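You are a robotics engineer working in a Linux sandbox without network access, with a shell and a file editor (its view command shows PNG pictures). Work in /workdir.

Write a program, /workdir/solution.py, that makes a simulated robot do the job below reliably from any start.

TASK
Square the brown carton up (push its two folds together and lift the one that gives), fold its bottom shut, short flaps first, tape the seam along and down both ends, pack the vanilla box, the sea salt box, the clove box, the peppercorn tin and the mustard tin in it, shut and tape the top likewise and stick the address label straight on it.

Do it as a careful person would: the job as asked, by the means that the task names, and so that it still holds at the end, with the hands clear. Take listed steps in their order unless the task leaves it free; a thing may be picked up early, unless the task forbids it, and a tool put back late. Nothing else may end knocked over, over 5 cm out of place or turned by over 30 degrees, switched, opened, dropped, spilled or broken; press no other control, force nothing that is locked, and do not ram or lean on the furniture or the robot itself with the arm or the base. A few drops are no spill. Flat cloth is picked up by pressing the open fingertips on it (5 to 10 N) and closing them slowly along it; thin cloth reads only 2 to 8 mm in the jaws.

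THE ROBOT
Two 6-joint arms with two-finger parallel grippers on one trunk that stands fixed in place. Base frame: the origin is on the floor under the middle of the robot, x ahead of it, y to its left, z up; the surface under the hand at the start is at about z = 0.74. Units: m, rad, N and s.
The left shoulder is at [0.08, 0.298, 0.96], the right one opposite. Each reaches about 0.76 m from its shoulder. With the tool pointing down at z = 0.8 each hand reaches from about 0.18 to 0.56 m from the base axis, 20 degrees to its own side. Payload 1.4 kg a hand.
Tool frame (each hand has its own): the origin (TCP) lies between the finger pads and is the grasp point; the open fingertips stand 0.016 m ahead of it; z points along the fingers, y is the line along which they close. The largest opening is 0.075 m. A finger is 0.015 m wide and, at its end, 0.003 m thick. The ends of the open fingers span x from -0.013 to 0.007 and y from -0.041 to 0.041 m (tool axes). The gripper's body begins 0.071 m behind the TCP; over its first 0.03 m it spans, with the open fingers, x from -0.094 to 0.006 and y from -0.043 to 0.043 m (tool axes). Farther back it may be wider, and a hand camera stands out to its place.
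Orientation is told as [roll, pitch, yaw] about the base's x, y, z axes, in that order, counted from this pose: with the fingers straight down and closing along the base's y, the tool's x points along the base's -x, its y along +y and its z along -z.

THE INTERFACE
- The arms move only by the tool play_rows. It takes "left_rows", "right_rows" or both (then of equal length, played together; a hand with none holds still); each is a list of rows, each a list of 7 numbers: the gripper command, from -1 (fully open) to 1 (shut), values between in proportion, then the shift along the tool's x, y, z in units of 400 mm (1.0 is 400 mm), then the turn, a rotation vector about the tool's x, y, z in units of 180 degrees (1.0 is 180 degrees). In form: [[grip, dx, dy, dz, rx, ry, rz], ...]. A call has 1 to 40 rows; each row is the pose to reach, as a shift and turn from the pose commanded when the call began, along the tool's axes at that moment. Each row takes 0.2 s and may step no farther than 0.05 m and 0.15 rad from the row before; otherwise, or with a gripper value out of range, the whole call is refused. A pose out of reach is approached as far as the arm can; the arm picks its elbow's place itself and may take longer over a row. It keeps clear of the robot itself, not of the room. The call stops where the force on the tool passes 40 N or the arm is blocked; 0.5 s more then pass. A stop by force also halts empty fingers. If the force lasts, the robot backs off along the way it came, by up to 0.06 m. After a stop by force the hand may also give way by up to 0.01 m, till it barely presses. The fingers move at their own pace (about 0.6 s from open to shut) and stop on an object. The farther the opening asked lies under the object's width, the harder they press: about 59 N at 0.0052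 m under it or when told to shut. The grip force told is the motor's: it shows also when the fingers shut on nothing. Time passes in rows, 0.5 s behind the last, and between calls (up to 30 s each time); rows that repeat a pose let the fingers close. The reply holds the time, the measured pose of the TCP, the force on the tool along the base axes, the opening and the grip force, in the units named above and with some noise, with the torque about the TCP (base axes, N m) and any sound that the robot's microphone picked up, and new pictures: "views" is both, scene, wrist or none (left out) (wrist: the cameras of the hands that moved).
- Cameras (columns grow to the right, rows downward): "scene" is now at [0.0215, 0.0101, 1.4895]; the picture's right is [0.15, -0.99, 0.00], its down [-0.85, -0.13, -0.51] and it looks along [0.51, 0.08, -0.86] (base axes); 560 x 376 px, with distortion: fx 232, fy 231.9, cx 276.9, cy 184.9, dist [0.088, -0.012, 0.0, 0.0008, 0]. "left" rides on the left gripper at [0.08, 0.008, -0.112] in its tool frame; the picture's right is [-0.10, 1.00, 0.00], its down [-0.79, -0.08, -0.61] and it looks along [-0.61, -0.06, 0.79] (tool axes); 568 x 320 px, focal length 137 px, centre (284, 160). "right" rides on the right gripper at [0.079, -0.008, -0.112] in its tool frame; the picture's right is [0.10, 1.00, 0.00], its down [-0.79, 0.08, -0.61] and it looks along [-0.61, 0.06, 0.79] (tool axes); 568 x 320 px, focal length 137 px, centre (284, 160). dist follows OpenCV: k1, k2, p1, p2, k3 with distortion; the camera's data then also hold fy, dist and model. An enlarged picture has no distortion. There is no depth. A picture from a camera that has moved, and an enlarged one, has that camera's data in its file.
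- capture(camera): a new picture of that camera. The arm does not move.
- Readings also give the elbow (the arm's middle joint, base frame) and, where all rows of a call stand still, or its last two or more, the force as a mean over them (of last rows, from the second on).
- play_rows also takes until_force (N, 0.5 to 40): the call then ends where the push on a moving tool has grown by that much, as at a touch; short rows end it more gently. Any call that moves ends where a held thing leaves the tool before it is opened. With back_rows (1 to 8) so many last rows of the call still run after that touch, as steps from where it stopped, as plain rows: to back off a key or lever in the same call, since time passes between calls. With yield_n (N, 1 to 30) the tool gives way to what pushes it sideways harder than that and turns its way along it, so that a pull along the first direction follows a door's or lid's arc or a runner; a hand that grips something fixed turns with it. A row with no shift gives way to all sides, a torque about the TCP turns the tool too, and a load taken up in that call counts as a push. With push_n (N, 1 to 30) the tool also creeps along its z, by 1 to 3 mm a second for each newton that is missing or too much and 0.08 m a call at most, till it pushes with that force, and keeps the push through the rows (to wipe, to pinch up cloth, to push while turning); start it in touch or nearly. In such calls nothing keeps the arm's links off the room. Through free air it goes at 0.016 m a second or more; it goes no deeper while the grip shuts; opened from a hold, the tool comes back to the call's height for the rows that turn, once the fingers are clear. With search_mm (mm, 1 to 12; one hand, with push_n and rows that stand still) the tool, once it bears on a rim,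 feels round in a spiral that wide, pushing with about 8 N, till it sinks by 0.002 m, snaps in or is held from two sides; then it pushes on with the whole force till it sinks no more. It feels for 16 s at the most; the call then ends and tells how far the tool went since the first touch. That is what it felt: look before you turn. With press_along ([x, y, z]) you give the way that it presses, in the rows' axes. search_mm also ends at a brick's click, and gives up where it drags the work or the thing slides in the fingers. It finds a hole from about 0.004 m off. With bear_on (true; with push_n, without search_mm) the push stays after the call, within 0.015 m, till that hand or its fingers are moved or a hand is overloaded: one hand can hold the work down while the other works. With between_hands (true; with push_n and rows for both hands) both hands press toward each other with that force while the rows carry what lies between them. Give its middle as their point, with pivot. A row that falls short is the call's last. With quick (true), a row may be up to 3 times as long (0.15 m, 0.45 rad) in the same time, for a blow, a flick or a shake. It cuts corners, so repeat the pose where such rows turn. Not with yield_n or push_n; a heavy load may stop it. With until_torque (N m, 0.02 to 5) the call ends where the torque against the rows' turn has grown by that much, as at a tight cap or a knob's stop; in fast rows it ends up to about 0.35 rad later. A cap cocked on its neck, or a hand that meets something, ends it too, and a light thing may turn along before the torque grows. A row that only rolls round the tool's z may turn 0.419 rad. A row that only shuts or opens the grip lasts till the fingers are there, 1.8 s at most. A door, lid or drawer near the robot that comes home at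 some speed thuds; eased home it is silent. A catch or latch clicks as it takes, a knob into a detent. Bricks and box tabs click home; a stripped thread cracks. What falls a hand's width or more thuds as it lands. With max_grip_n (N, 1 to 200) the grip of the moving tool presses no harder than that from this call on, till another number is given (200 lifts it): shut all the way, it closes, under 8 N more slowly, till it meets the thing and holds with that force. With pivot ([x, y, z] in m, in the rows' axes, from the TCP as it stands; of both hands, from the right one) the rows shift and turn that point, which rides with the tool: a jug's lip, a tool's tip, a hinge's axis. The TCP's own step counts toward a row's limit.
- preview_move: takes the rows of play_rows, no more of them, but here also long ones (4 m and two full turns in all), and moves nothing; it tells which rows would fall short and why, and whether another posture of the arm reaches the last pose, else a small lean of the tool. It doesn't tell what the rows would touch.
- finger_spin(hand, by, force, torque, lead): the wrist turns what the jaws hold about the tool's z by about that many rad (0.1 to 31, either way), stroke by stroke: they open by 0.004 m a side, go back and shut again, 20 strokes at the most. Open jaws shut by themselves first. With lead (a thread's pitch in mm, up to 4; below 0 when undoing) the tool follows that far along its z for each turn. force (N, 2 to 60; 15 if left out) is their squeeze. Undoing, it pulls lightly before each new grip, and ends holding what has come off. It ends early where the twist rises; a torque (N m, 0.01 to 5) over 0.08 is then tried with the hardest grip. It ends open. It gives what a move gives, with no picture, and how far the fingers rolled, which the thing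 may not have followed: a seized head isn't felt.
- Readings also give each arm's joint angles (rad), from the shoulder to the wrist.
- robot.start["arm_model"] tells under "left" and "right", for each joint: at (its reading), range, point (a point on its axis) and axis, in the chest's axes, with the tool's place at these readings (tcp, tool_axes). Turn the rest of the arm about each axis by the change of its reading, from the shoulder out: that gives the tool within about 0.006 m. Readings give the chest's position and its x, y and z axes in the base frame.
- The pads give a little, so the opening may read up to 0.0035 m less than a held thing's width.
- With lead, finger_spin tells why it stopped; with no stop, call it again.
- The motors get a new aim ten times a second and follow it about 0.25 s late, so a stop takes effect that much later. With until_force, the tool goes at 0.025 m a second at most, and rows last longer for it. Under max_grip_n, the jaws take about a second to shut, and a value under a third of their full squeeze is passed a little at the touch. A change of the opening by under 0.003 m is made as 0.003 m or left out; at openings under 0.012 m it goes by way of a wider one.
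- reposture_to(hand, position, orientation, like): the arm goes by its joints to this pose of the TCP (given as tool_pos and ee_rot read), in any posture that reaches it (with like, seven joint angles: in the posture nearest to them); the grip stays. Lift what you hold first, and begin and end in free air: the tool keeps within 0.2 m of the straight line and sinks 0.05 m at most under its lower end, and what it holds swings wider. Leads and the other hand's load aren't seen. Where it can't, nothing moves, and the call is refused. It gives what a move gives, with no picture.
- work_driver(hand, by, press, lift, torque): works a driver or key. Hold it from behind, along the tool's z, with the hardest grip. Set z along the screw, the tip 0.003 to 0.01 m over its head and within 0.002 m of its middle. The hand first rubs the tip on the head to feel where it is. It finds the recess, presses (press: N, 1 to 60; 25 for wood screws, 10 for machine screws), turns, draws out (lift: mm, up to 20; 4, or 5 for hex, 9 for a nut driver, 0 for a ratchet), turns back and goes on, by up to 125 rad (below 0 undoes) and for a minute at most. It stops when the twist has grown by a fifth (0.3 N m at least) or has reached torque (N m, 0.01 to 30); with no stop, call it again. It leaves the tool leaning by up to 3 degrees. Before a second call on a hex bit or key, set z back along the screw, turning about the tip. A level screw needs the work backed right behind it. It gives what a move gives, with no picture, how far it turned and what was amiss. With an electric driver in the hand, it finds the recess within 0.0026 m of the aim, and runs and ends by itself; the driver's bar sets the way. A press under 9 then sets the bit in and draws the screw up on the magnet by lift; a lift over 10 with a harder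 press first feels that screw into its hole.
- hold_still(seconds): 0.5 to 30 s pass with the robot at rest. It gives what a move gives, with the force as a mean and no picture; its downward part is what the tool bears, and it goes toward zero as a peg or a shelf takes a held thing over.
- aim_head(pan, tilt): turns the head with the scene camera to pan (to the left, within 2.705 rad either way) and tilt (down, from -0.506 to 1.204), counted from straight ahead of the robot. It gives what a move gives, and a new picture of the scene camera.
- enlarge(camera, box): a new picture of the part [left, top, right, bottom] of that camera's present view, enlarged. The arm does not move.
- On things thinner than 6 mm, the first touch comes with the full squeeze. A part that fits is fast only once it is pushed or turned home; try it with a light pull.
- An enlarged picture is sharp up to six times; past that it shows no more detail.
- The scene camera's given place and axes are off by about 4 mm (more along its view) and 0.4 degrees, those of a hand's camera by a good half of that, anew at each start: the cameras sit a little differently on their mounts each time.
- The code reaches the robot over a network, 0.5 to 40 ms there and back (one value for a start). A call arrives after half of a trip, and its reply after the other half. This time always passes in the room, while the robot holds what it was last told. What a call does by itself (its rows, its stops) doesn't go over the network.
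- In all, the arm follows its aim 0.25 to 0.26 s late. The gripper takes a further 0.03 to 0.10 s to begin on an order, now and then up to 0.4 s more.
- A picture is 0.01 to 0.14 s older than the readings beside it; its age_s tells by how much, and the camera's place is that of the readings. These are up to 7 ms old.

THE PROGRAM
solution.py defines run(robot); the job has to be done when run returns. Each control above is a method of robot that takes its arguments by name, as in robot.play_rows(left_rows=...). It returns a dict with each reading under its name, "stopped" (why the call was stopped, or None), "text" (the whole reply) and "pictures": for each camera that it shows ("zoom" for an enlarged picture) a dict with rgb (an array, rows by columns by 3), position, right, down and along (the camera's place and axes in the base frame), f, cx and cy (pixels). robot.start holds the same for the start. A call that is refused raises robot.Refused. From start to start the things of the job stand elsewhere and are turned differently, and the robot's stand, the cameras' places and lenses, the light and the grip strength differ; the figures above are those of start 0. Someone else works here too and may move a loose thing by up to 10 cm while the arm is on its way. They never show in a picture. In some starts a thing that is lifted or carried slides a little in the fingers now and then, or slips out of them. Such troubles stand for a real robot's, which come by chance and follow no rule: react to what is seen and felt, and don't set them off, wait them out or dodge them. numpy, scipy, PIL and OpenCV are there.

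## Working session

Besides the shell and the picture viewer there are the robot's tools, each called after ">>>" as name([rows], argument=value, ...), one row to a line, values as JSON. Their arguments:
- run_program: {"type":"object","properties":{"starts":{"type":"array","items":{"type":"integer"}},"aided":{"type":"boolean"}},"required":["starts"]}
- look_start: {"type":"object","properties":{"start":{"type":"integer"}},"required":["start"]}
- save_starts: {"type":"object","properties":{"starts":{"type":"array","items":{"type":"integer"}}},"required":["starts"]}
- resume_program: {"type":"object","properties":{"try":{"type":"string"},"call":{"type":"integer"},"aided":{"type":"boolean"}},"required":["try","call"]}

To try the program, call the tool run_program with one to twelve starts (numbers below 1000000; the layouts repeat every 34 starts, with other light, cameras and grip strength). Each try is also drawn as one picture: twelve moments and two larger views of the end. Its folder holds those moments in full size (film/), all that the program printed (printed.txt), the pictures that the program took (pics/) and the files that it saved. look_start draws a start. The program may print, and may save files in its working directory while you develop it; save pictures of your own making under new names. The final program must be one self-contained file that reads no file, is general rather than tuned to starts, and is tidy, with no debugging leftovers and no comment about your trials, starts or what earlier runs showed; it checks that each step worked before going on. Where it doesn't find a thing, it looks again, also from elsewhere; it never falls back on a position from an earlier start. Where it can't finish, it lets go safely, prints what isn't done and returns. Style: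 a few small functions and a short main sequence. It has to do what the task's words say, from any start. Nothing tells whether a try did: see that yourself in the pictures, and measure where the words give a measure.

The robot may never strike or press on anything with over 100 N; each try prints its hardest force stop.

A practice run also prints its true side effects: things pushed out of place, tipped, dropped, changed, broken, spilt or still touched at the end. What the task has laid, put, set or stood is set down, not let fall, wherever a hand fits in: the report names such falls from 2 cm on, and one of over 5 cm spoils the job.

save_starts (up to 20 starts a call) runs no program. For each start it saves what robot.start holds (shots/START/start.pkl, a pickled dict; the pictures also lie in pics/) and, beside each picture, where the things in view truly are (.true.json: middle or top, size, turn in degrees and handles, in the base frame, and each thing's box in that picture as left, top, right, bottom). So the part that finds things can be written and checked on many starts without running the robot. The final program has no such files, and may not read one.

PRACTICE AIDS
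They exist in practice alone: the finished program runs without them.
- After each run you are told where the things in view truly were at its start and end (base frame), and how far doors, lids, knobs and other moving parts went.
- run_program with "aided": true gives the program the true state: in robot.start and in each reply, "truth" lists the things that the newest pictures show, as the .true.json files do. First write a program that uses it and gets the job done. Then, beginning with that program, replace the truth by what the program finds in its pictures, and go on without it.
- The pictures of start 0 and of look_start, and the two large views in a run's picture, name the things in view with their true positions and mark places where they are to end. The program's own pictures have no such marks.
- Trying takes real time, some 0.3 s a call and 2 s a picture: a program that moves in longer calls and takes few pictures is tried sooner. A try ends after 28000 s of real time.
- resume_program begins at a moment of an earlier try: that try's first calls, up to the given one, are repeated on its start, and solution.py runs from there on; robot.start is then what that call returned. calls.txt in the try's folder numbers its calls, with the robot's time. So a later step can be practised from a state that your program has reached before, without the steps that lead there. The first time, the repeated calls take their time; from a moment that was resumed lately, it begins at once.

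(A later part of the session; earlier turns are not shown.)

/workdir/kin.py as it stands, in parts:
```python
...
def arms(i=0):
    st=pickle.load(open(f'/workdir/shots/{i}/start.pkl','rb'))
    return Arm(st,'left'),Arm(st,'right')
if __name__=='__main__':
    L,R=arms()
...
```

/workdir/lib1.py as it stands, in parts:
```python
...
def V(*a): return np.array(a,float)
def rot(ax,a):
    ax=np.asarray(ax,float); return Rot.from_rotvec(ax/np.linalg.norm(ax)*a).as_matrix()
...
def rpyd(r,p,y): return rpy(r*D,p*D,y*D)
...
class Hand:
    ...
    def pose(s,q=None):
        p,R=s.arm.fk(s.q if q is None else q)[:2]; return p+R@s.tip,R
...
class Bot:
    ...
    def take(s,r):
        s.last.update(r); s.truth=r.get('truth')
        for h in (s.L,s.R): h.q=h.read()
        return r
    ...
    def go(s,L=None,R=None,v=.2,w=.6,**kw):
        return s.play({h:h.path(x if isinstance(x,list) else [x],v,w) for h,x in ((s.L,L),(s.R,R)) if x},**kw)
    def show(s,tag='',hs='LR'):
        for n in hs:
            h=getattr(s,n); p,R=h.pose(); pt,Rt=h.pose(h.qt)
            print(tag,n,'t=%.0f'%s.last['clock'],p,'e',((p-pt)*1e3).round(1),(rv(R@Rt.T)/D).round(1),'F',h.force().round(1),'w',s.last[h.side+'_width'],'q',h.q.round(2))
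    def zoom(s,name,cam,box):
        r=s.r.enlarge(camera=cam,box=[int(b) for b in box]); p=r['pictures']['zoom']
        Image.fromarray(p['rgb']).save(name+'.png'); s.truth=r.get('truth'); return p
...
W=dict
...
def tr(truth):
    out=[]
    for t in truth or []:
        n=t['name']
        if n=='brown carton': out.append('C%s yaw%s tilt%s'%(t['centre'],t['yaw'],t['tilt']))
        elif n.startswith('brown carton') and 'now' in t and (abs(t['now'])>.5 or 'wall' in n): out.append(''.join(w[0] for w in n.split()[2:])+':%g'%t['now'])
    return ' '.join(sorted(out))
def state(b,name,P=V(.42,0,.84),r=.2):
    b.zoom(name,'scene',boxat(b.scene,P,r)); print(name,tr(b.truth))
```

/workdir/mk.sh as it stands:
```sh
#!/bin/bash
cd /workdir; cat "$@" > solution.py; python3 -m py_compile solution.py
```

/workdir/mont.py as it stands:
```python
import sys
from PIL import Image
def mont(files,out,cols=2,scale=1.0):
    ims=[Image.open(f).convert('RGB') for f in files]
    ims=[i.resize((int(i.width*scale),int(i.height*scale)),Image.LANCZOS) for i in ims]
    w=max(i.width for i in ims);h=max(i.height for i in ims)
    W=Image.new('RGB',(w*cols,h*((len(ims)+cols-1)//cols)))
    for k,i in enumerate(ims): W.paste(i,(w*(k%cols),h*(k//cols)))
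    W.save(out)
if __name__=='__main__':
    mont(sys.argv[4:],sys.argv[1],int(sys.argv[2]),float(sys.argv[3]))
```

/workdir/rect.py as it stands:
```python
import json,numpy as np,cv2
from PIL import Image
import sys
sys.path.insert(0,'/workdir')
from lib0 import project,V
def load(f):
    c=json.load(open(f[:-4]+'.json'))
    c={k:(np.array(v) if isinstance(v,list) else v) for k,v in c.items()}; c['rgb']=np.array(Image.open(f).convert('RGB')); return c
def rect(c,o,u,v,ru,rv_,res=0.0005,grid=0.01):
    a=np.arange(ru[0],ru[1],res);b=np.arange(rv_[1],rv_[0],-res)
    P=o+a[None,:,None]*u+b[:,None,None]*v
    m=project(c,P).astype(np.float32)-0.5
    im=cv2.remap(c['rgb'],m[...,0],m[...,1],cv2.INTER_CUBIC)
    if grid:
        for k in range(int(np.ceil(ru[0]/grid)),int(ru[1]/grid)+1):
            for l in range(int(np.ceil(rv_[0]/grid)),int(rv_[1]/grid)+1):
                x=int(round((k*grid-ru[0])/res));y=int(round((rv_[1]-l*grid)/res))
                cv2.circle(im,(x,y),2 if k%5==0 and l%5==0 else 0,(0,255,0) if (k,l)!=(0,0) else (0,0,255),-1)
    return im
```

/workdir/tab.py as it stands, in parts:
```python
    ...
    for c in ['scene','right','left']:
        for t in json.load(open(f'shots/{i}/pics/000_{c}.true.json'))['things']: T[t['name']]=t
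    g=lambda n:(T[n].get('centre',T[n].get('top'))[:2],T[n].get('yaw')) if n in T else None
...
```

>>> run_program(starts=[0], aided=true)

```text
start 0: the program ran to its end; ended at 10 s after 9 calls; force stops 0; side effects: pc carton back is still touched; pc carton left is still touched; picture: runs/011_start0/film.png
truly, at the start (base frame, m): vanilla box middle [0.606, 0.135, 0.753], turned 110.0 degrees; brown carton inside top [0.385, 0.07, 0.818], turned -90.0 degrees; sea salt box middle [0.464, 0.319, 0.76], turned 14.0 degrees; clove box middle [0.59, 0.274, 0.758], turned 67.0 degrees; peppercorn tin middle [0.384, 0.235, 0.76], turned 47.0 degrees; mustard tin middle [0.263, 0.365, 0.76], turned 91.0 degrees; address label middle [0.55, -0.275, 0.815], turned -90.0 degrees; brown carton back bottom flap middle [0.341, -0.08, 0.751], turned to 0.0 degrees (shut 90.0, open 0.0); brown carton front bottom flap middle [0.341, 0.07, 0.742], turned to 0.0 degrees (shut 90.0, open 0.0); brown carton back wall middle [0.43, -0.08, 0.751], turned to 178.0 degrees (shut 90.0, open 0.0); brown carton left bottom flap middle [0.345, 0.1, 0.748], turned to 0.0 degrees (shut 90.0, open 0.0); brown carton left wall middle [0.43, 0.1, 0.748], turned to 2.0 degrees (shut 90.0, open 0.0); brown carton back top flap middle [0.519, -0.08, 0.751], turned to 0.0 degrees (shut 90.0, open 0.0); brown carton front top flap middle [0.519, 0.07, 0.742], turned to 0.0 degrees (shut 90.0, open 0.0); brown carton left top flap middle [0.515, 0.1, 0.748], turned to 0.0 degrees (shut 90.0, open 0.0); label feeder middle [0.576, -0.275, 0.777], turned -90.0 degrees
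truly, at the end (base frame, m): brown carton middle [0.43, 0.064, 0.742], turned -90.0 degrees; vanilla box middle [0.606, 0.135, 0.753], turned 110.0 degrees; brown carton inside top [0.386, 0.063, 0.818], turned -90.0 degrees; sea salt box middle [0.464, 0.319, 0.76], turned 14.0 degrees; clove box middle [0.59, 0.274, 0.758], turned 67.0 degrees; peppercorn tin middle [0.384, 0.235, 0.76], turned 47.0 degrees; mustard tin middle [0.263, 0.365, 0.76], turned 91.0 degrees; address label middle [0.55, -0.275, 0.815], turned -90.0 degrees; brown carton right wall middle [0.432, -0.116, 0.744], turned to 2.0 degrees (shut 90.0, open 0.0); brown carton left wall middle [0.43, 0.094, 0.748], turned to 2.0 degrees (shut 90.0, open 0.0); brown carton right bottom flap middle [0.347, -0.117, 0.744], turned to -0.0 degrees (shut 90.0, open 0.0); brown carton back wall middle [0.432, -0.086, 0.751], turned to 178.0 degrees (shut 90.0, open 0.0); brown carton left bottom flap middle [0.345, 0.093, 0.748], turned to 0.0 degrees (shut 90.0, open 0.0); brown carton left top flap middle [0.515, 0.094, 0.748], turned to 0.0 degrees (shut 90.0, open 0.0); brown carton back bottom flap middle [0.343, -0.087, 0.751], turned to 0.0 degrees (shut 90.0, open 0.0); brown carton front bottom flap middle [0.342, 0.063, 0.742], turned to 0.0 degrees (shut 90.0, open 0.0)
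truly, parts that move: brown carton back bottom flap turns from 90 (shut) to 0 (open) degrees: 0 at the start, 0 to 0 on the way, 0 at the end; brown carton front bottom flap turns from 90 (shut) to 0 (open) degrees: 0 at the start, 0 to 0 on the way, 0 at the end; brown carton back wall turns from 90 (shut) to 0 (open) degrees: 178 at the start, 178 to 178 on the way, 178 at the end; brown carton left bottom flap turns from 90 (shut) to 0 (open) degrees: 0 at the start, 0 to 0 on the way, 0 at the end; brown carton left wall turns from 90 (shut) to 0 (open) degrees: 2 at the start, 2 to 2 on the way, 2 at the end; brown carton back top flap turns from 90 (shut) to 0 (open) degrees: 0 at the start, 0 to 0 on the way, 0 at the end; brown carton front top flap turns from 90 (shut) to 0 (open) degrees: 0 at the start, 0 to 0 on the way, 0 at the end; brown carton left top flap turns from 90 (shut) to 0 (open) degrees: 0 at the start, 0 to 0 on the way, 0 at the end
 L t=2 [0.4374 0.1881 0.8585] e [ 2.4  1.1 -1.5] [ 0.3  0.5 -0.2] F [ 0.9 -1.4 -4.6] w 0.0 q [0.21 0.4  1.77 0.68 1.46 0.25]
 R t=2 [ 0.4338 -0.1998  0.8603] e [-1.2  0.2  0.3] [-0.2  0.1 -0.2] F [ 0.5  0.6 -1.4] w 0.0 q [0.19 0.3  1.92 0.55 1.48 0.25]
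 L t=4 [0.4324 0.1872 0.7446] e [-2.6  0.2 -0.4] [ 0.2  0.4 -0.2] F [ 0.6 -0.9 -3.4] w 0.0 q [0.22 0.62 1.96 0.27 1.46 0.25]
 R t=4 [ 0.4301 -0.2008  0.7438] e [-4.9 -0.8 -1.2] [-0.3  0.6 -0.3] F [ 0.3  0.4 -1.2] w 0.0 q [0.19 0.56 2.09 0.12 1.48 0.25]
 L t=5 [0.4325 0.1853 0.7444] e [-2.5 11.3 -0.6] [1.8 0.6 0.1] F [ 0.9 -2.  -3.4] w 0.0 q [0.24 0.62 1.95 0.29 1.5  0.27]
 R t=5 [ 0.4296 -0.1976  0.7436] e [ -5.4 -10.6  -1.4] [-1.9  0.9 -0.3] F [ 0.9  1.8 -2.4] w 0.0 q [0.22 0.56 2.08 0.14 1.51 0.26]
a0 C[0.43, 0.07, 0.742] yaw-90.0 tilt0 bw:178 lw:2
 L t=7 [0.4369 0.1599 0.7474] e [  1.9 -14.1   2.4] [-2.4 -0.7 -1.1] F [-0.4 -7.6  0.8] w 0.0 q [0.27 0.63 1.95 0.25 1.43 0.29]
 R t=7 [ 0.4327 -0.186   0.745 ] e [-2.3  1.  -0. ] [0.2 0.3 0.3] F [ 0.4  9.8 -0.5] w 0.0 q [0.23 0.57 2.08 0.12 1.48 0.27]
C[0.432, 0.062, 0.742] yaw-90.0 tilt0 bw:178 lw:2
 L t=8 [0.4364 0.1573 0.7486] e [  1.4 -16.7   3.6] [-2.8 -0.6 -1.5] F [ -0.3 -17.6  -0.1] w 0.0 q [0.27 0.63 1.94 0.25 1.43 0.29]
 R t=8 [ 0.4353 -0.1816  0.7461] e [0.3 5.4 1.1] [ 0.8 -0.1  0.8] F [ 0.5 19.5 -1.6] w 0.0 q [0.23 0.57 2.07 0.12 1.47 0.27]
C[0.432, 0.063, 0.742] yaw-90.0 tilt0 bw:178 lw:2
 L t=9 [0.4363 0.1543 0.749 ] e [  1.3 -19.7   4. ] [-3.1 -0.8 -2.1] F [ -0.6 -25.4   0.1] w 0.0 q [0.27 0.63 1.94 0.25 1.42 0.29]
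 R t=9 [ 0.4358 -0.1781  0.7471] e [0.8 8.9 2.1] [ 1.4 -0.3  1.3] F [ 0.3 27.1 -1.7] w 0.0 q [0.24 0.57 2.07 0.12 1.46 0.27]
C[0.431, 0.063, 0.742] yaw-89.0 tilt0 bw:178 lw:2
STOPPED stopped in row 2 (right hand): the arm was blocked (hand on something outside); the commanded pose is now the measured one
 L t=10 [0.4288 0.1718 0.7451] e [0. 0. 0.] [0. 0. 0.] F [0. 0. 0.] w 0.0 q [0.28 0.62 1.94 0.3  1.51 0.25]
 R t=10 [ 0.4286 -0.1926  0.7443] e [0. 0. 0.] [0. 0. 0.] F [0. 0. 0.] w 0.0 q [0.25 0.57 2.07 0.16 1.55 0.23]
C[0.43, 0.064, 0.742] yaw-90.0 tilt0 bw:178 lw:2
a1 C[0.43, 0.064, 0.742] yaw-90.0 tilt0 bw:178 lw:2
```

```bash
cd /workdir
cat > e3.py <<'E'
def run(robot):
    b=Bot(robot); b.scene=robot.start['pictures']['scene']
    RL=rot(X,-10*D)@rpyd(0,-15,0); RR=rot(X,10*D)@rpyd(0,-20,0)
    b.L.tip=b.R.tip=V(-.003,0,.016)
    b.go(W(p=(.435,.187,.86),R=RL,g=1),W(p=(.435,-.2,.86),R=RR,g=1))
    b.go(W(p=(.435,.187,.745),F=(0,0,-1)),W(p=(.435,-.2,.745),F=(0,0,-1)),v=.08)
    b.go(W(p=(.435,.174,.745)),W(p=(.435,-.187,.745)),v=.03)
    state(b,'a0')
    b.go(W(F=(0,-8,-1)),W(F=(0,8,-1)))
    def opened(): return any(x['name'].endswith('wall') and 10<x['now']<170 for x in b.truth)
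    for F,z in ((8,.76),(8,.775),(14,.775),(20,.775),(26,.775),(26,.80)):
        s=(z-.745)/.36
        r=b.go(W(F=(0,-F,F*s-1)),W(p=(.435,-.187,z),F=(0,F,-F*s+.5)),v=.03); b.show(); print(tr(b.truth))
        if r['stopped'] or opened(): break
    state(b,'a1')
E
./mk.sh lib1.py e3.py
```

```text
(no output)
```

>>> run_program(starts=[0], aided=true)

```text
start 0: the program ran to its end; ended at 14 s after 12 calls; force stops 0; side effects: pc carton right is still touched; pc carton left is still touched; picture: runs/012_start0/film.png
truly, at the start (base frame, m): vanilla box middle [0.606, 0.135, 0.753], turned 110.0 degrees; brown carton inside top [0.385, 0.07, 0.818], turned -90.0 degrees; sea salt box middle [0.464, 0.319, 0.76], turned 14.0 degrees; clove box middle [0.59, 0.274, 0.758], turned 67.0 degrees; peppercorn tin middle [0.384, 0.235, 0.76], turned 47.0 degrees; mustard tin middle [0.263, 0.365, 0.76], turned 91.0 degrees; address label middle [0.55, -0.275, 0.815], turned -90.0 degrees; brown carton back bottom flap middle [0.341, -0.08, 0.751], turned to 0.0 degrees (shut 90.0, open 0.0); brown carton front bottom flap middle [0.341, 0.07, 0.742], turned to 0.0 degrees (shut 90.0, open 0.0); brown carton back wall middle [0.43, -0.08, 0.751], turned to 178.0 degrees (shut 90.0, open 0.0); brown carton left bottom flap middle [0.345, 0.1, 0.748], turned to 0.0 degrees (shut 90.0, open 0.0); brown carton left wall middle [0.43, 0.1, 0.748], turned to 2.0 degrees (shut 90.0, open 0.0); brown carton back top flap middle [0.519, -0.08, 0.751], turned to 0.0 degrees (shut 90.0, open 0.0); brown carton front top flap middle [0.519, 0.07, 0.742], turned to 0.0 degrees (shut 90.0, open 0.0); brown carton left top flap middle [0.515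, 0.1, 0.748], turned to 0.0 degrees (shut 90.0, open 0.0); label feeder middle [0.576, -0.275, 0.777], turned -90.0 degrees
truly, at the end (base frame, m): brown carton middle [0.432, 0.063, 0.756], turned -90.0 degrees; vanilla box middle [0.606, 0.135, 0.753], turned 110.0 degrees; brown carton inside top [0.388, 0.073, 0.832], turned -90.0 degrees; sea salt box middle [0.464, 0.319, 0.76], turned 14.0 degrees; clove box middle [0.59, 0.274, 0.758], turned 67.0 degrees; peppercorn tin middle [0.384, 0.235, 0.76], turned 47.0 degrees; mustard tin middle [0.263, 0.365, 0.76], turned 91.0 degrees; address label middle [0.55, -0.275, 0.815], turned -90.0 degrees; brown carton left wall middle [0.432, 0.093, 0.758], turned to 2.0 degrees (shut 90.0, open 0.0); brown carton right wall middle [0.431, -0.116, 0.783], turned to 2.0 degrees (shut 90.0, open 0.0); brown carton back wall middle [0.431, -0.085, 0.785], turned to 178.0 degrees (shut 90.0, open 0.0); brown carton right bottom flap middle [0.346, -0.115, 0.783], turned to -0.0 degrees (shut 90.0, open 0.0); brown carton left bottom flap middle [0.347, 0.094, 0.759], turned to 0.0 degrees (shut 90.0, open 0.0); brown carton left top flap middle [0.517, 0.093, 0.758], turned to 0.0 degrees (shut 90.0, open 0.0); brown carton back bottom flap middle [0.342, -0.084, 0.786], turned to 0.0 degrees (shut 90.0, open 0.0); brown carton front bottom flap middle [0.343, 0.063, 0.756], turned to 0.0 degrees (shut 90.0, open 0.0)
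truly, parts that move: brown carton back bottom flap turns from 90 (shut) to 0 (open) degrees: 0 at the start, 0 to 0 on the way, 0 at the end; brown carton front bottom flap turns from 90 (shut) to 0 (open) degrees: 0 at the start, 0 to 0 on the way, 0 at the end; brown carton back wall turns from 90 (shut) to 0 (open) degrees: 178 at the start, 178 to 178 on the way, 178 at the end; brown carton left bottom flap turns from 90 (shut) to 0 (open) degrees: 0 at the start, 0 to 0 on the way, 0 at the end; brown carton left wall turns from 90 (shut) to 0 (open) degrees: 2 at the start, 2 to 2 on the way, 2 at the end; brown carton back top flap turns from 90 (shut) to 0 (open) degrees: 0 at the start, 0 to 0 on the way, 0 at the end; brown carton front top flap turns from 90 (shut) to 0 (open) degrees: 0 at the start, 0 to 0 on the way, 0 at the end; brown carton left top flap turns from 90 (shut) to 0 (open) degrees: 0 at the start, 0 to 0 on the way, 0 at the end
a0 C[0.43, 0.07, 0.742] yaw-90.0 tilt0 bw:178 lw:2
 L t=8 [0.4364 0.1594 0.7484] e [  1.5 -14.6   3.4] [-2.4 -0.6 -1.2] F [-0.1 -5.9 -0.8] w 0.0 q [0.27 0.62 1.94 0.25 1.43 0.29]
 R t=8 [ 0.4326 -0.1881  0.7569] e [-2.4 -1.1 -3.1] [-0.5  0.6  0.2] F [-0.5  7.7  2.8] w 0.0 q [0.23 0.54 2.06 0.18 1.49 0.27]
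C[0.431, 0.06, 0.745] yaw-90.0 tilt2 bw:178 lw:2
 L t=9 [0.4365 0.1605 0.7484] e [  1.6 -13.5   3.4] [-2.2 -0.6 -1.2] F [ 0.  -6.2 -0.9] w 0.0 q [0.27 0.62 1.94 0.26 1.44 0.29]
 R t=9 [ 0.4336 -0.1865  0.7734] e [-1.4  0.5 -1.6] [-0.3  0.4  0.4] F [-0.2  7.8  1.4] w 0.0 q [0.23 0.49 2.04 0.23 1.49 0.27]
C[0.432, 0.062, 0.75] yaw-90.0 tilt4 bw:178 lw:2
 L t=10 [0.4367 0.1581 0.7491] e [  1.8 -15.9   4.1] [-2.5 -0.6 -1.3] F [ -0.  -12.   -0.6] w 0.0 q [0.27 0.62 1.94 0.26 1.43 0.29]
 R t=10 [ 0.4339 -0.184   0.7743] e [-1.1  3.  -0.7] [0.1 0.3 0.6] F [-0.3 13.4  0.9] w 0.0 q [0.23 0.49 2.04 0.23 1.48 0.27]
C[0.432, 0.062, 0.75] yaw-90.0 tilt4 bw:178 lw:2
 L t=11 [0.4369 0.1563 0.7495] e [  1.9 -17.7   4.5] [-2.8 -0.9 -1.7] F [ -0.4 -17.6   0.7] w 0.0 q [0.27 0.62 1.94 0.25 1.43 0.29]
 R t=11 [ 0.4345 -0.1816  0.7753] e [-0.5  5.4  0.3] [0.5 0.1 0.8] F [-0.4 19.1  0.3] w 0.0 q [0.24 0.49 2.04 0.23 1.48 0.27]
C[0.432, 0.062, 0.75] yaw-90.0 tilt5 bw:178 lw:2
 L t=12 [0.4373 0.1542 0.7502] e [  2.3 -19.8   5.2] [-3.  -1.  -2.2] F [ -0.6 -23.5   0.9] w 0.0 q [0.27 0.62 1.94 0.25 1.42 0.29]
 R t=12 [ 0.4348 -0.1789  0.7759] e [-0.2  8.1  0.9] [ 0.8 -0.1  1.1] F [-0.7 24.8 -0. ] w 0.0 q [0.24 0.49 2.04 0.22 1.47 0.27]
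C[0.432, 0.062, 0.75] yaw-90.0 tilt5 bw:178 lw:2
 L t=14 [0.4387 0.1541 0.7507] e [  3.7 -19.9   5.7] [-3.  -1.1 -2.2] F [ -0.4 -23.8   1.4] w 0.0 q [0.27 0.63 1.93 0.25 1.42 0.29]
 R t=14 [ 0.4321 -0.1774  0.7959] e [-2.9  9.6 -4.1] [1.  0.3 1.4] F [-1.8 23.7  1.8] w 0.0 q [0.24 0.44 2.02 0.3  1.47 0.27]
C[0.432, 0.063, 0.756] yaw-90.0 tilt8 bw:178 lw:2
a1 C[0.432, 0.063, 0.756] yaw-90.0 tilt8 bw:178 lw:2
```

```bash
cd /workdir; cat > e3.py <<'E'
def run(robot):
    b=Bot(robot); b.scene=robot.start['pictures']['scene']
    RL=rot(X,-38*D)@rpyd(0,-15,0); RR=rot(X,38*D)@rpyd(0,-15,0)
    b.L.tip=b.R.tip=V(-.003,0,.016)
    b.go(W(p=(.435,.187,.86),R=RL,g=1),W(p=(.425,-.2,.86),R=RR,g=1))
    b.go(W(p=(.435,.187,.745),F=(0,0,-3)),W(p=(.425,-.2,.745),F=(0,0,-3)),v=.08); b.show()
    zl=b.L.pose()[0][2]; zr=b.R.pose()[0][2]
    state(b,'a0')
    def opened(): return any(x['name'].endswith('wall') and 6<x['now']<174 for x in b.truth)
    for k,dz in enumerate((.003,.005,.007)):
        b.go(W(p=(.435,.174,zl),F=(0,-3,-2)),W(p=(.425,-.2,zr+dz),F=(0,0,0)),v=.03)
        b.go(None,W(p=(.425,-.187,zr+dz),F=(0,3,0)),v=.03); b.show()
        b.zoom('r%d'%k,'right',[230,90,340,170]); b.zoom('l%d'%k,'left',[230,90,340,170]); state(b,'s')
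        for F,z in ((8,.0),(8,.02),(16,.02),(25,.02)):
            s=z/.36
            r=b.go(W(F=(0,-F,F*s-1)),W(p=(.425,-.187,zr+dz+z),F=(0,F,-F*s+.5)),v=.03); print(F,z,tr(b.truth))
            if r['stopped'] or opened(): break
        b.show()
        if opened(): break
        b.go(W(F=(0,-6,-1)),W(F=(0,6,0))); b.go(None,W(p=(.425,-.187,zr+dz)),v=.03);  b.go(W(F=(0,0,-1)),W(F=(0,0,0)))
    state(b,'a1')
E
./mk.sh lib1.py e3.py
```

```text
(no output)
```

>>> run_program(starts=[0], aided=true)

```text
start 0: the program ran to its end; ended at 10 s after 12 calls; force stops 0; side effects: pc carton is still touched; pc carton right is still touched; pc carton back is still touched; picture: runs/013_start0/film.png
truly, at the start (base frame, m): vanilla box middle [0.606, 0.135, 0.753], turned 110.0 degrees; brown carton inside top [0.385, 0.07, 0.818], turned -90.0 degrees; sea salt box middle [0.464, 0.319, 0.76], turned 14.0 degrees; clove box middle [0.59, 0.274, 0.758], turned 67.0 degrees; peppercorn tin middle [0.384, 0.235, 0.76], turned 47.0 degrees; mustard tin middle [0.263, 0.365, 0.76], turned 91.0 degrees; address label middle [0.55, -0.275, 0.815], turned -90.0 degrees; brown carton back bottom flap middle [0.341, -0.08, 0.751], turned to 0.0 degrees (shut 90.0, open 0.0); brown carton front bottom flap middle [0.341, 0.07, 0.742], turned to 0.0 degrees (shut 90.0, open 0.0); brown carton back wall middle [0.43, -0.08, 0.751], turned to 178.0 degrees (shut 90.0, open 0.0); brown carton left bottom flap middle [0.345, 0.1, 0.748], turned to 0.0 degrees (shut 90.0, open 0.0); brown carton left wall middle [0.43, 0.1, 0.748], turned to 2.0 degrees (shut 90.0, open 0.0); brown carton back top flap middle [0.519, -0.08, 0.751], turned to 0.0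 degrees (shut 90.0, open 0.0); brown carton front top flap middle [0.519, 0.07, 0.742], turned to 0.0 degrees (shut 90.0, open 0.0); brown carton left top flap middle [0.515, 0.1, 0.748], turned to 0.0 degrees (shut 90.0, open 0.0); label feeder middle [0.576, -0.275, 0.777], turned -90.0 degrees
truly, at the end (base frame, m): brown carton middle [0.433, 0.071, 0.742], turned -93.0 degrees; vanilla box middle [0.606, 0.135, 0.753], turned 110.0 degrees; brown carton inside top [0.389, 0.074, 0.818], turned -93.0 degrees; sea salt box middle [0.464, 0.319, 0.76], turned 14.0 degrees; clove box middle [0.59, 0.274, 0.758], turned 67.0 degrees; peppercorn tin middle [0.383, 0.235, 0.76], turned 47.0 degrees; mustard tin middle [0.263, 0.365, 0.76], turned 91.0 degrees; address label middle [0.55, -0.275, 0.815], turned -90.0 degrees; brown carton left wall middle [0.435, 0.102, 0.755], turned to 7.3 degrees (shut 90.0, open 0.0); brown carton right wall middle [0.422, -0.109, 0.751], turned to 7.3 degrees (shut 90.0, open 0.0); brown carton right bottom flap middle [0.338, -0.103, 0.751], turned to -0.0 degrees (shut 90.0, open 0.0); brown carton left bottom flap middle [0.35, 0.107, 0.755], turned to 0.0 degrees (shut 90.0, open 0.0); brown carton back wall middle [0.424, -0.078, 0.765], turned to 172.7 degrees (shut 90.0, open 0.0); brown carton left top flap middle [0.52, 0.097, 0.755], turned to 0.0 degrees (shut 90.0, open 0.0); brown carton back bottom flap middle [0.336, -0.072, 0.765], turned to 0.0 degrees (shut 90.0, open 0.0); brown carton front bottom flap middle [0.345, 0.076, 0.742], turned to 0.0 degrees (shut 90.0, open 0.0)
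truly, parts that move: brown carton back bottom flap turns from 90 (shut) to 0 (open) degrees: 0 at the start, 0 to 0 on the way, 0 at the end; brown carton front bottom flap turns from 90 (shut) to 0 (open) degrees: 0 at the start, 0 to 0 on the way, 0 at the end; brown carton back wall turns from 90 (shut) to 0 (open) degrees: 178 at the start, 172.7 to 178 on the way, 172.7 at the end; brown carton left bottom flap turns from 90 (shut) to 0 (open) degrees: 0 at the start, 0 to 0 on the way, 0 at the end; brown carton left wall turns from 90 (shut) to 0 (open) degrees: 2 at the start, 2 to 7.3 on the way, 7.3 at the end; brown carton back top flap turns from 90 (shut) to 0 (open) degrees: 0 at the start, 0 to 0 on the way, 0 at the end; brown carton front top flap turns from 90 (shut) to 0 (open) degrees: 0 at the start, 0 to 0 on the way, 0 at the end; brown carton left top flap turns from 90 (shut) to 0 (open) degrees: 0 at the start, 0 to 0 on the way, 0 at the end
 L t=4 [0.4333 0.1916 0.7441] e [-1.7  4.6 -0.9] [0.9 0.4 0.5] F [ 0.8 -2.1 -3.9] w 0.0 q [-0.01  0.69  2.03  0.1   0.95  0.19]
 R t=4 [ 0.4175 -0.2038  0.741 ] e [-7.5 -3.8 -4. ] [-1.1  1.7 -0.4] F [ 1.1  1.5 -2.8] w 0.0 q [-0.05  0.68  2.08  0.12  0.94  0.15]
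a0 C[0.43, 0.07, 0.742] yaw-90.0 tilt0 bw:178 lw:2
 L t=6 [0.4347 0.183  0.7447] e [-0.3  9.   0.6] [0.2 0.7 1.1] F [ 2.1 -8.7 -8.6] w 0.0 q [0.01 0.7  2.03 0.08 0.95 0.23]
 R t=6 [ 0.4204 -0.1772  0.747 ] e [-4.6  9.8  3. ] [1.5 0.5 1.1] F [ 0.3  1.5 -0.5] w 0.0 q [0.01 0.68 2.08 0.07 0.91 0.2 ]
s C[0.432, 0.077, 0.742] yaw-91.0 tilt0 bw:178 lw:2
8 0.0 C[0.434, 0.074, 0.742] yaw-92.0 tilt0 bw:178 lw:2
8 0.02 C[0.433, 0.072, 0.745] yaw-93.0 tilt2 bw:178 lw:2
16 0.02 C[0.433, 0.071, 0.742] yaw-93.0 tilt0 bw:172.7 lw:7.3
 L t=10 [0.4393 0.1707 0.7477] e [ 4.3 -3.3  3.5] [-0.5 -1.2 -0.4] F [ -0.3 -16.6  -1.8] w 0.0 q [0.04 0.7  2.03 0.04 0.93 0.24]
 R t=10 [ 0.4139 -0.177   0.7642] e [-11.1  10.    0.2] [1.5 1.9 1.1] F [ 0.2 13.3  1. ] w 0.0 q [0.01 0.62 2.08 0.15 0.91 0.2 ]
a1 C[0.433, 0.071, 0.742] yaw-93.0 tilt0 bw:172.7 lw:7.3
```

```bash
cd /workdir
cat > s1.py <<'E'
def wall(b):
    for x in b.truth:
        if x['name'].endswith('left wall') or x['name'].endswith('right wall'): return x['now']
def square(b):
    RL=rot(X,-42*D)@rpyd(0,-15,0); RR=rot(X,38*D)@rpyd(0,-15,0)
    b.L.tip=b.R.tip=V(-.003,0,.016)
    b.go(W(p=(.435,.185,.86),R=RL,g=1),W(p=(.432,-.2,.86),R=RR,g=1))
    b.go(W(p=(.435,.185,.745),F=(0,0,-3)),W(p=(.432,-.2,.745),F=(0,0,-3)),v=.08)
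    zl=b.L.pose()[0][2]; zr=b.R.pose()[0][2]+.003
    state(b,'a0')
    b.go(W(p=(.435,.170,zl),F=(0,-3,-2)),W(p=(.432,-.2,zr),F=(0,0,0)),v=.03)
    b.go(None,W(p=(.432,-.19,zr),F=(0,3,0)),v=.03)
    for F,z in ((8,.0),(8,.02),(16,.02),(22,.025)):
        s=z/.36
        r=b.go(W(F=(0,-F,F*s-1)),W(p=(.432,-.19,zr+z),F=(0,F,-F*s+.5)),v=.03); print(F,z,tr(b.truth))
        if wall(b)>5: break
    def wp(th,F):
        f=V(.432,-.038-.152*np.cos(th*D),zr+.152*np.sin(th*D)); d=V(.432,.175,zr)-f; d/=np.linalg.norm(d)
        return W(p=f,F=F*d,n=1),W(F=-F*d*Y-2*Z,n=1)
    def arc(ths):
        w=[wp(t,F) for t,F in ths]; b.go([x[0] for x in map(lambda a:a[::-1],w)],[x[0] for x in w]); b.show(); print(tr(b.truth))
    arc([(12,12),(14,9),(17,7),(20,5),(24,4)])
    arc([(t,3) for t in range(28,61,4)])
    arc([(t,3) for t in range(62,91,4)])
    return arc
E
cat > e3.py <<'E'
def run(robot):
    b=Bot(robot); b.scene=robot.start['pictures']['scene']
    arc=square(b)
    state(b,'a1')
    arc([(t,2) for t in range(92,103,2)])
    arc([(t,1) for t in range(100,69,-3)])
    b.go(W(F=(0,0,0)),W(p=b.R.pose()[0]+V(0,-.02,.02),F=(0,0,0)),v=.02); print(tr(b.truth))
    b.go(None,W(p=b.R.pose()[0]+V(0,-.05,.03)),v=.05); print(tr(b.truth))
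    state(b,'a2')
    b.take(robot.hold_still(seconds=20)); print(tr(b.truth))
E
./mk.sh lib1.py s1.py e3.py
```

```text
(no output)
```

>>> run_program(starts=[0], aided=true)

```text
start 0: the program crashed; ended at 11 s after 10 calls; force stops 1, the hardest at 40 N; side effects: none; picture: runs/014_start0/film.png
truly, at the start (base frame, m): vanilla box middle [0.606, 0.135, 0.753], turned 110.0 degrees; brown carton inside top [0.385, 0.07, 0.818], turned -90.0 degrees; sea salt box middle [0.464, 0.319, 0.76], turned 14.0 degrees; clove box middle [0.59, 0.274, 0.758], turned 67.0 degrees; peppercorn tin middle [0.384, 0.235, 0.76], turned 47.0 degrees; mustard tin middle [0.263, 0.365, 0.76], turned 91.0 degrees; address label middle [0.55, -0.275, 0.815], turned -90.0 degrees; brown carton back bottom flap middle [0.341, -0.08, 0.751], turned to 0.0 degrees (shut 90.0, open 0.0); brown carton front bottom flap middle [0.341, 0.07, 0.742], turned to 0.0 degrees (shut 90.0, open 0.0); brown carton back wall middle [0.43, -0.08, 0.751], turned to 178.0 degrees (shut 90.0, open 0.0); brown carton left bottom flap middle [0.345, 0.1, 0.748], turned to 0.0 degrees (shut 90.0, open 0.0); brown carton left wall middle [0.43, 0.1, 0.748], turned to 2.0 degrees (shut 90.0, open 0.0); brown carton back top flap middle [0.519, -0.08, 0.751], turned to 0.0 degrees (shut 90.0, open 0.0); brown carton front top flap middle [0.519, 0.07, 0.742], turned to 0.0 degrees (shut 90.0, open 0.0); brown carton left top flap middle [0.515, 0.1, 0.748], turned to 0.0 degrees (shut 90.0, open 0.0); label feeder middle [0.576, -0.275, 0.777], turned -90.0 degrees
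truly, at the end (base frame, m): brown carton middle [0.427, 0.058, 0.742], turned -88.0 degrees; vanilla box middle [0.606, 0.135, 0.753], turned 110.0 degrees; brown carton inside top [0.382, 0.057, 0.818], turned -88.0 degrees; sea salt box middle [0.464, 0.319, 0.76], turned 14.0 degrees; clove box middle [0.59, 0.274, 0.758], turned 67.0 degrees; peppercorn tin middle [0.377, 0.232, 0.76], turned 40.0 degrees; mustard tin middle [0.263, 0.365, 0.76], turned 91.0 degrees; address label middle [0.55, -0.275, 0.815], turned -90.0 degrees; brown carton left wall middle [0.426, 0.089, 0.748], turned to 2.0 degrees (shut 90.0, open 0.0); brown carton left bottom flap middle [0.341, 0.086, 0.748], turned to 0.0 degrees (shut 90.0, open 0.0); brown carton right wall middle [0.433, -0.122, 0.744], turned to 2.0 degrees (shut 90.0, open 0.0); brown carton back wall middle [0.432, -0.091, 0.751], turned to 178.0 degrees (shut 90.0, open 0.0); brown carton right bottom flap middle [0.348, -0.124, 0.744], turned to -0.0 degrees (shut 90.0, open 0.0); brown carton back bottom flap middle [0.343, -0.094, 0.751], turned to 0.0 degrees (shut 90.0, open 0.0); brown carton front bottom flap middle [0.338, 0.056, 0.742], turned to 0.0 degrees (shut 90.0, open 0.0); brown carton left top flap middle [0.511, 0.091, 0.748], turned to 0.0 degrees (shut 90.0, open 0.0)
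truly, parts that move: brown carton back bottom flap turns from 90 (shut) to 0 (open) degrees: 0 at the start, 0 to 0 on the way, 0 at the end; brown carton front bottom flap turns from 90 (shut) to 0 (open) degrees: 0 at the start, 0 to 0 on the way, 0 at the end; brown carton back wall turns from 90 (shut) to 0 (open) degrees: 178 at the start, 178 to 178 on the way, 178 at the end; brown carton left bottom flap turns from 90 (shut) to 0 (open) degrees: 0 at the start, 0 to 0 on the way, 0 at the end; brown carton left wall turns from 90 (shut) to 0 (open) degrees: 2 at the start, 2 to 2 on the way, 2 at the end; brown carton back top flap turns from 90 (shut) to 0 (open) degrees: 0 at the start, 0 to 0 on the way, 0 at the end; brown carton front top flap turns from 90 (shut) to 0 (open) degrees: 0 at the start, 0 to 0 on the way, 0 at the end; brown carton left top flap turns from 90 (shut) to 0 (open) degrees: 0 at the start, 0 to 0 on the way, 0 at the end
a0 C[0.43, 0.07, 0.742] yaw-90.0 tilt0 bw:178 lw:2
STOPPED stopped in row 3 (left hand): the force on the tool passed its limit at 40 N (the readings are from after the stop); the commanded pose is now the measured one
8 0.0 C[0.427, 0.059, 0.742] yaw-88.0 tilt0 bw:178 lw:2
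8 0.02 C[0.427, 0.059, 0.742] yaw-88.0 tilt0 bw:178 lw:2
16 0.02 C[0.427, 0.058, 0.742] yaw-88.0 tilt0 bw:178 lw:2
22 0.025 C[0.427, 0.058, 0.742] yaw-88.0 tilt0 bw:178 lw:2
Traceback (most recent call last):
  File "solution.py", line 166, in run
    arc=square(b)
  File "solution.py", line 160, in square
    arc([(12,12),(14,9),(17,7),(20,5),(24,4)])
    ~~~^^^^^^^^^^^^^^^^^^^^^^^^^^^^^^^^^^^^^^^
  File "solution.py", line 159, in arc
    w=[wp(t,F) for t,F in ths]; b.go([x[0] for x in map(lambda a:a[::-1],w)],[x[0] for x in w]); b.show(); print(tr(b.truth))
                                ~~~~^^^^^^^^^^^^^^^^^^^^^^^^^^^^^^^^^^^^^^^^^^^^^^^^^^^^^^^^^^^
  File "solution.py", line 107, in go
    return s.play({h:h.path(x if isinstance(x,list) else [x],v,w) for h,x in ((s.L,L),(s.R,R)) if x},**kw)
           ~~~~~~^^^^^^^^^^^^^^^^^^^^^^^^^^^^^^^^^^^^^^^^^^^^^^^^^^^^^^^^^^^^^^^^^^^^^^^^^^^^^^^^^^^^^^^^^
  File "solution.py", line 96, in play
    r=s.take(s.r.play_rows(**{h.side+'_rows':rows[h][:j-i] for h in P},**kw))
             ~~~~~~~~~~~~~^^^^^^^^^^^^^^^^^^^^^^^^^^^^^^^^^^^^^^^^^^^^^^^^^^
Refused: row 1 steps farther than a row can; nothing moved
```

```bash
cd /workdir; python3 - <<'E'
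from lib1 import *
L=pickle.load(open('runs/014_start0/log.pkl','rb'))
for c,r in L[:6]:
    for h in c:
        qt,qc,q,dn,F,m=c[h]
        print(h[0],r['clock'],r[h+'_tool_pos'],'dq',(qc-q).round(3),r[h+'_wrist_force'],r[h+'_torque'],r['stopped'])
E
cd runs/014_start0; ls film; python3 ../../mont.py ../../pics/a.png 2 1 a0.png film/08*
```

```text
l 1.9 [0.4307, 0.1977, 0.8703] dq [ 0.    -0.001  0.019 -0.014 -0.007  0.013] [-1.5, -0.1, 2.2] [0.06, 0.07, -0.04] None
r 1.9 [0.4219, -0.21, 0.8704] dq [-0.004  0.017 -0.021  0.002 -0.008 -0.008] [-5.1, 2.0, 0.5] [-0.04, 0.09, -0.06] None
l 4.1 [0.4254, 0.1987, 0.7549] dq [ 0.001  0.027  0.005 -0.008  0.018 -0.005] [-2.8, 0.6, 6.3] [0.03, 0.02, -0.02] None
r 4.1 [0.4202, -0.2102, 0.7701] dq [ 0.     0.07  -0.006 -0.035  0.039  0.004] [-12.3, -1.3, 15.0] [-0.8, -1.42, -0.76] None
l 5.3 [0.4261, 0.1933, 0.759] dq [ 0.059  0.028  0.014 -0.049  0.005  0.042] [0.3, 0.5, -0.1] [-0.04, -0.03, 0.0] stopped in row 3 (left hand): the force on the tool passed its limit at 40 N (the readings are from after the stop); the commanded pose is now the measured one
r 5.3 [0.4198, -0.2096, 0.7734] dq [ 0.002 -0.005 -0.012  0.003  0.017  0.016] [0.0, -1.0, 0.8] [-0.01, -0.07, -0.1] stopped in row 3 (left hand): the force on the tool passed its limit at 40 N (the readings are from after the stop); the commanded pose is now the measured one
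r 6.2 [0.4215, -0.1889, 0.7762] dq [-0.     0.012 -0.011  0.003 -0.018  0.001] [-2.3, -1.1, 2.8] [-0.1, -0.14, -0.03] None
l 7.3 [0.4165, 0.1713, 0.7632] dq [ 0.005  0.005  0.001  0.012 -0.025  0.009] [-0.8, 0.2, 2.1] [0.04, -0.03, 0.0] None
r 7.3 [0.4182, -0.1713, 0.785] dq [ 0.002  0.007 -0.009  0.012 -0.015 -0.001] [-0.2, -1.2, 1.2] [-0.07, 0.0, 0.0] None
l 8.6 [0.4163, 0.17, 0.7634] dq [ 0.001  0.003  0.     0.01  -0.03   0.005] [-1.9, 0.2, 1.8] [0.05, -0.09, 0.0] None
r 8.6 [0.4148, -0.1717, 0.8013] dq [ 0.003 -0.017 -0.009  0.013 -0.011 -0.003] [-0.6, 0.4, -2.3] [-0.01, -0.06, -0.04] None
00_0s.png
01_0s.png
02_5s.png
03_5s.png
04_5s.png
05_5s.png
06_11s.png
07_11s.png
08_11s.png
09_11s.png
10_11s.png
11_11s.png
```

View /workdir/pics/a.png

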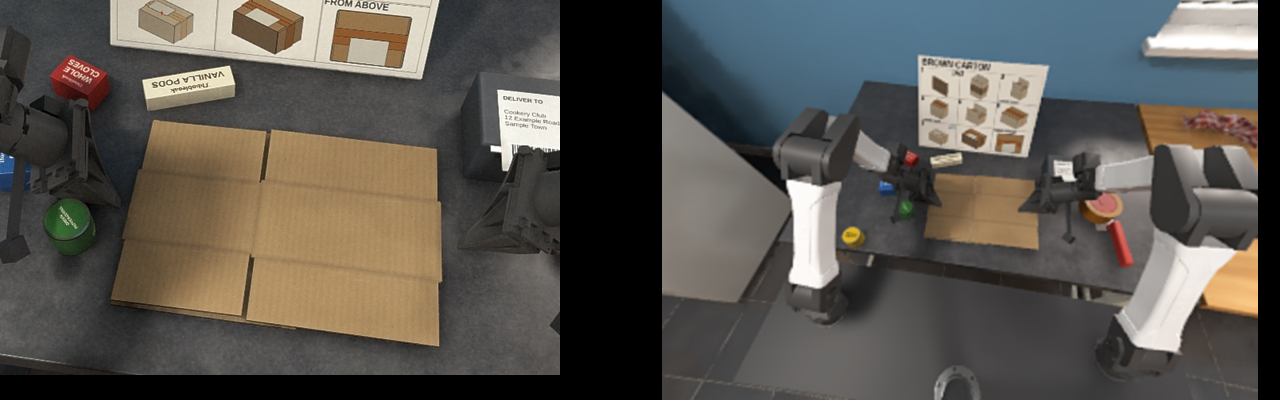

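```bash
cd /workdir; cat > maps.py <<'E'
from rect import *
import pickle
def truth(i):
    T={}
    for c in ['scene','right','left']:
        for t in json.load(open(f'shots/{i}/pics/000_{c}.true.json'))['things']: T[t['name']]=t
    return T
if __name__=='__main__':
  ims=[]
  for i in range(34):
    c=pickle.load(open(f'shots/{i}/start.pkl','rb'))['pictures']['scene']; T=truth(i)
    res=.004
    im=rect(c,V(0,0,.74),V(0,-1,0),V(1,0,0),(-.6,.6),(.1,.9),res=res,grid=0); im=(255*(im/255)**.7).astype('u1')
    px=lambda p:np.stack([(-p[...,1]+.6)/res,(.9-p[...,0])/res],-1).round().astype(np.int32)
    def box(c,s,y,col):
        a=y*np.pi/180;u=V(np.cos(a),np.sin(a));v=V(-u[1],u[0])
        cv2.polylines(im,[px(np.array([V(*c[:2])+u*s[0]/2*i+v*s[1]/2*j for i,j in((1,1),(1,-1),(-1,-1),(-1,1))]))],True,col)
    for n,t in T.items():
        if ('box' in n or 'tin' in n or 'gun' in n): box(t['centre'],t['size'],t['yaw'],(0,255,255))
    t=T['address label'];a=t['yaw']*np.pi/180; box(V(*t['centre'][:2])+.026*V(-np.sin(a),np.cos(a)),(.12,.118),t['yaw'],(255,0,255))
    t=T['brown carton inside'];a=t['yaw']*np.pi/180; box(V(*t['top'][:2])+.045*V(-np.sin(a),np.cos(a))+.075*V(np.cos(a),np.sin(a)),(.36,.252),t['yaw'],(255,255,0))
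    cv2.circle(im,tuple(px(V(.42,0))),2,(255,0,0),-1); cv2.putText(im,str(i),(3,16),0,.6,(255,255,0),2)
    ims.append(im)
  ims+=[0*im]*2
  Image.fromarray(np.vstack([np.hstack(ims[6*k:6*k+6]) for k in range(6)])).save('pics/a.png')
E
python3 maps.py
```

```text
(no output)
```

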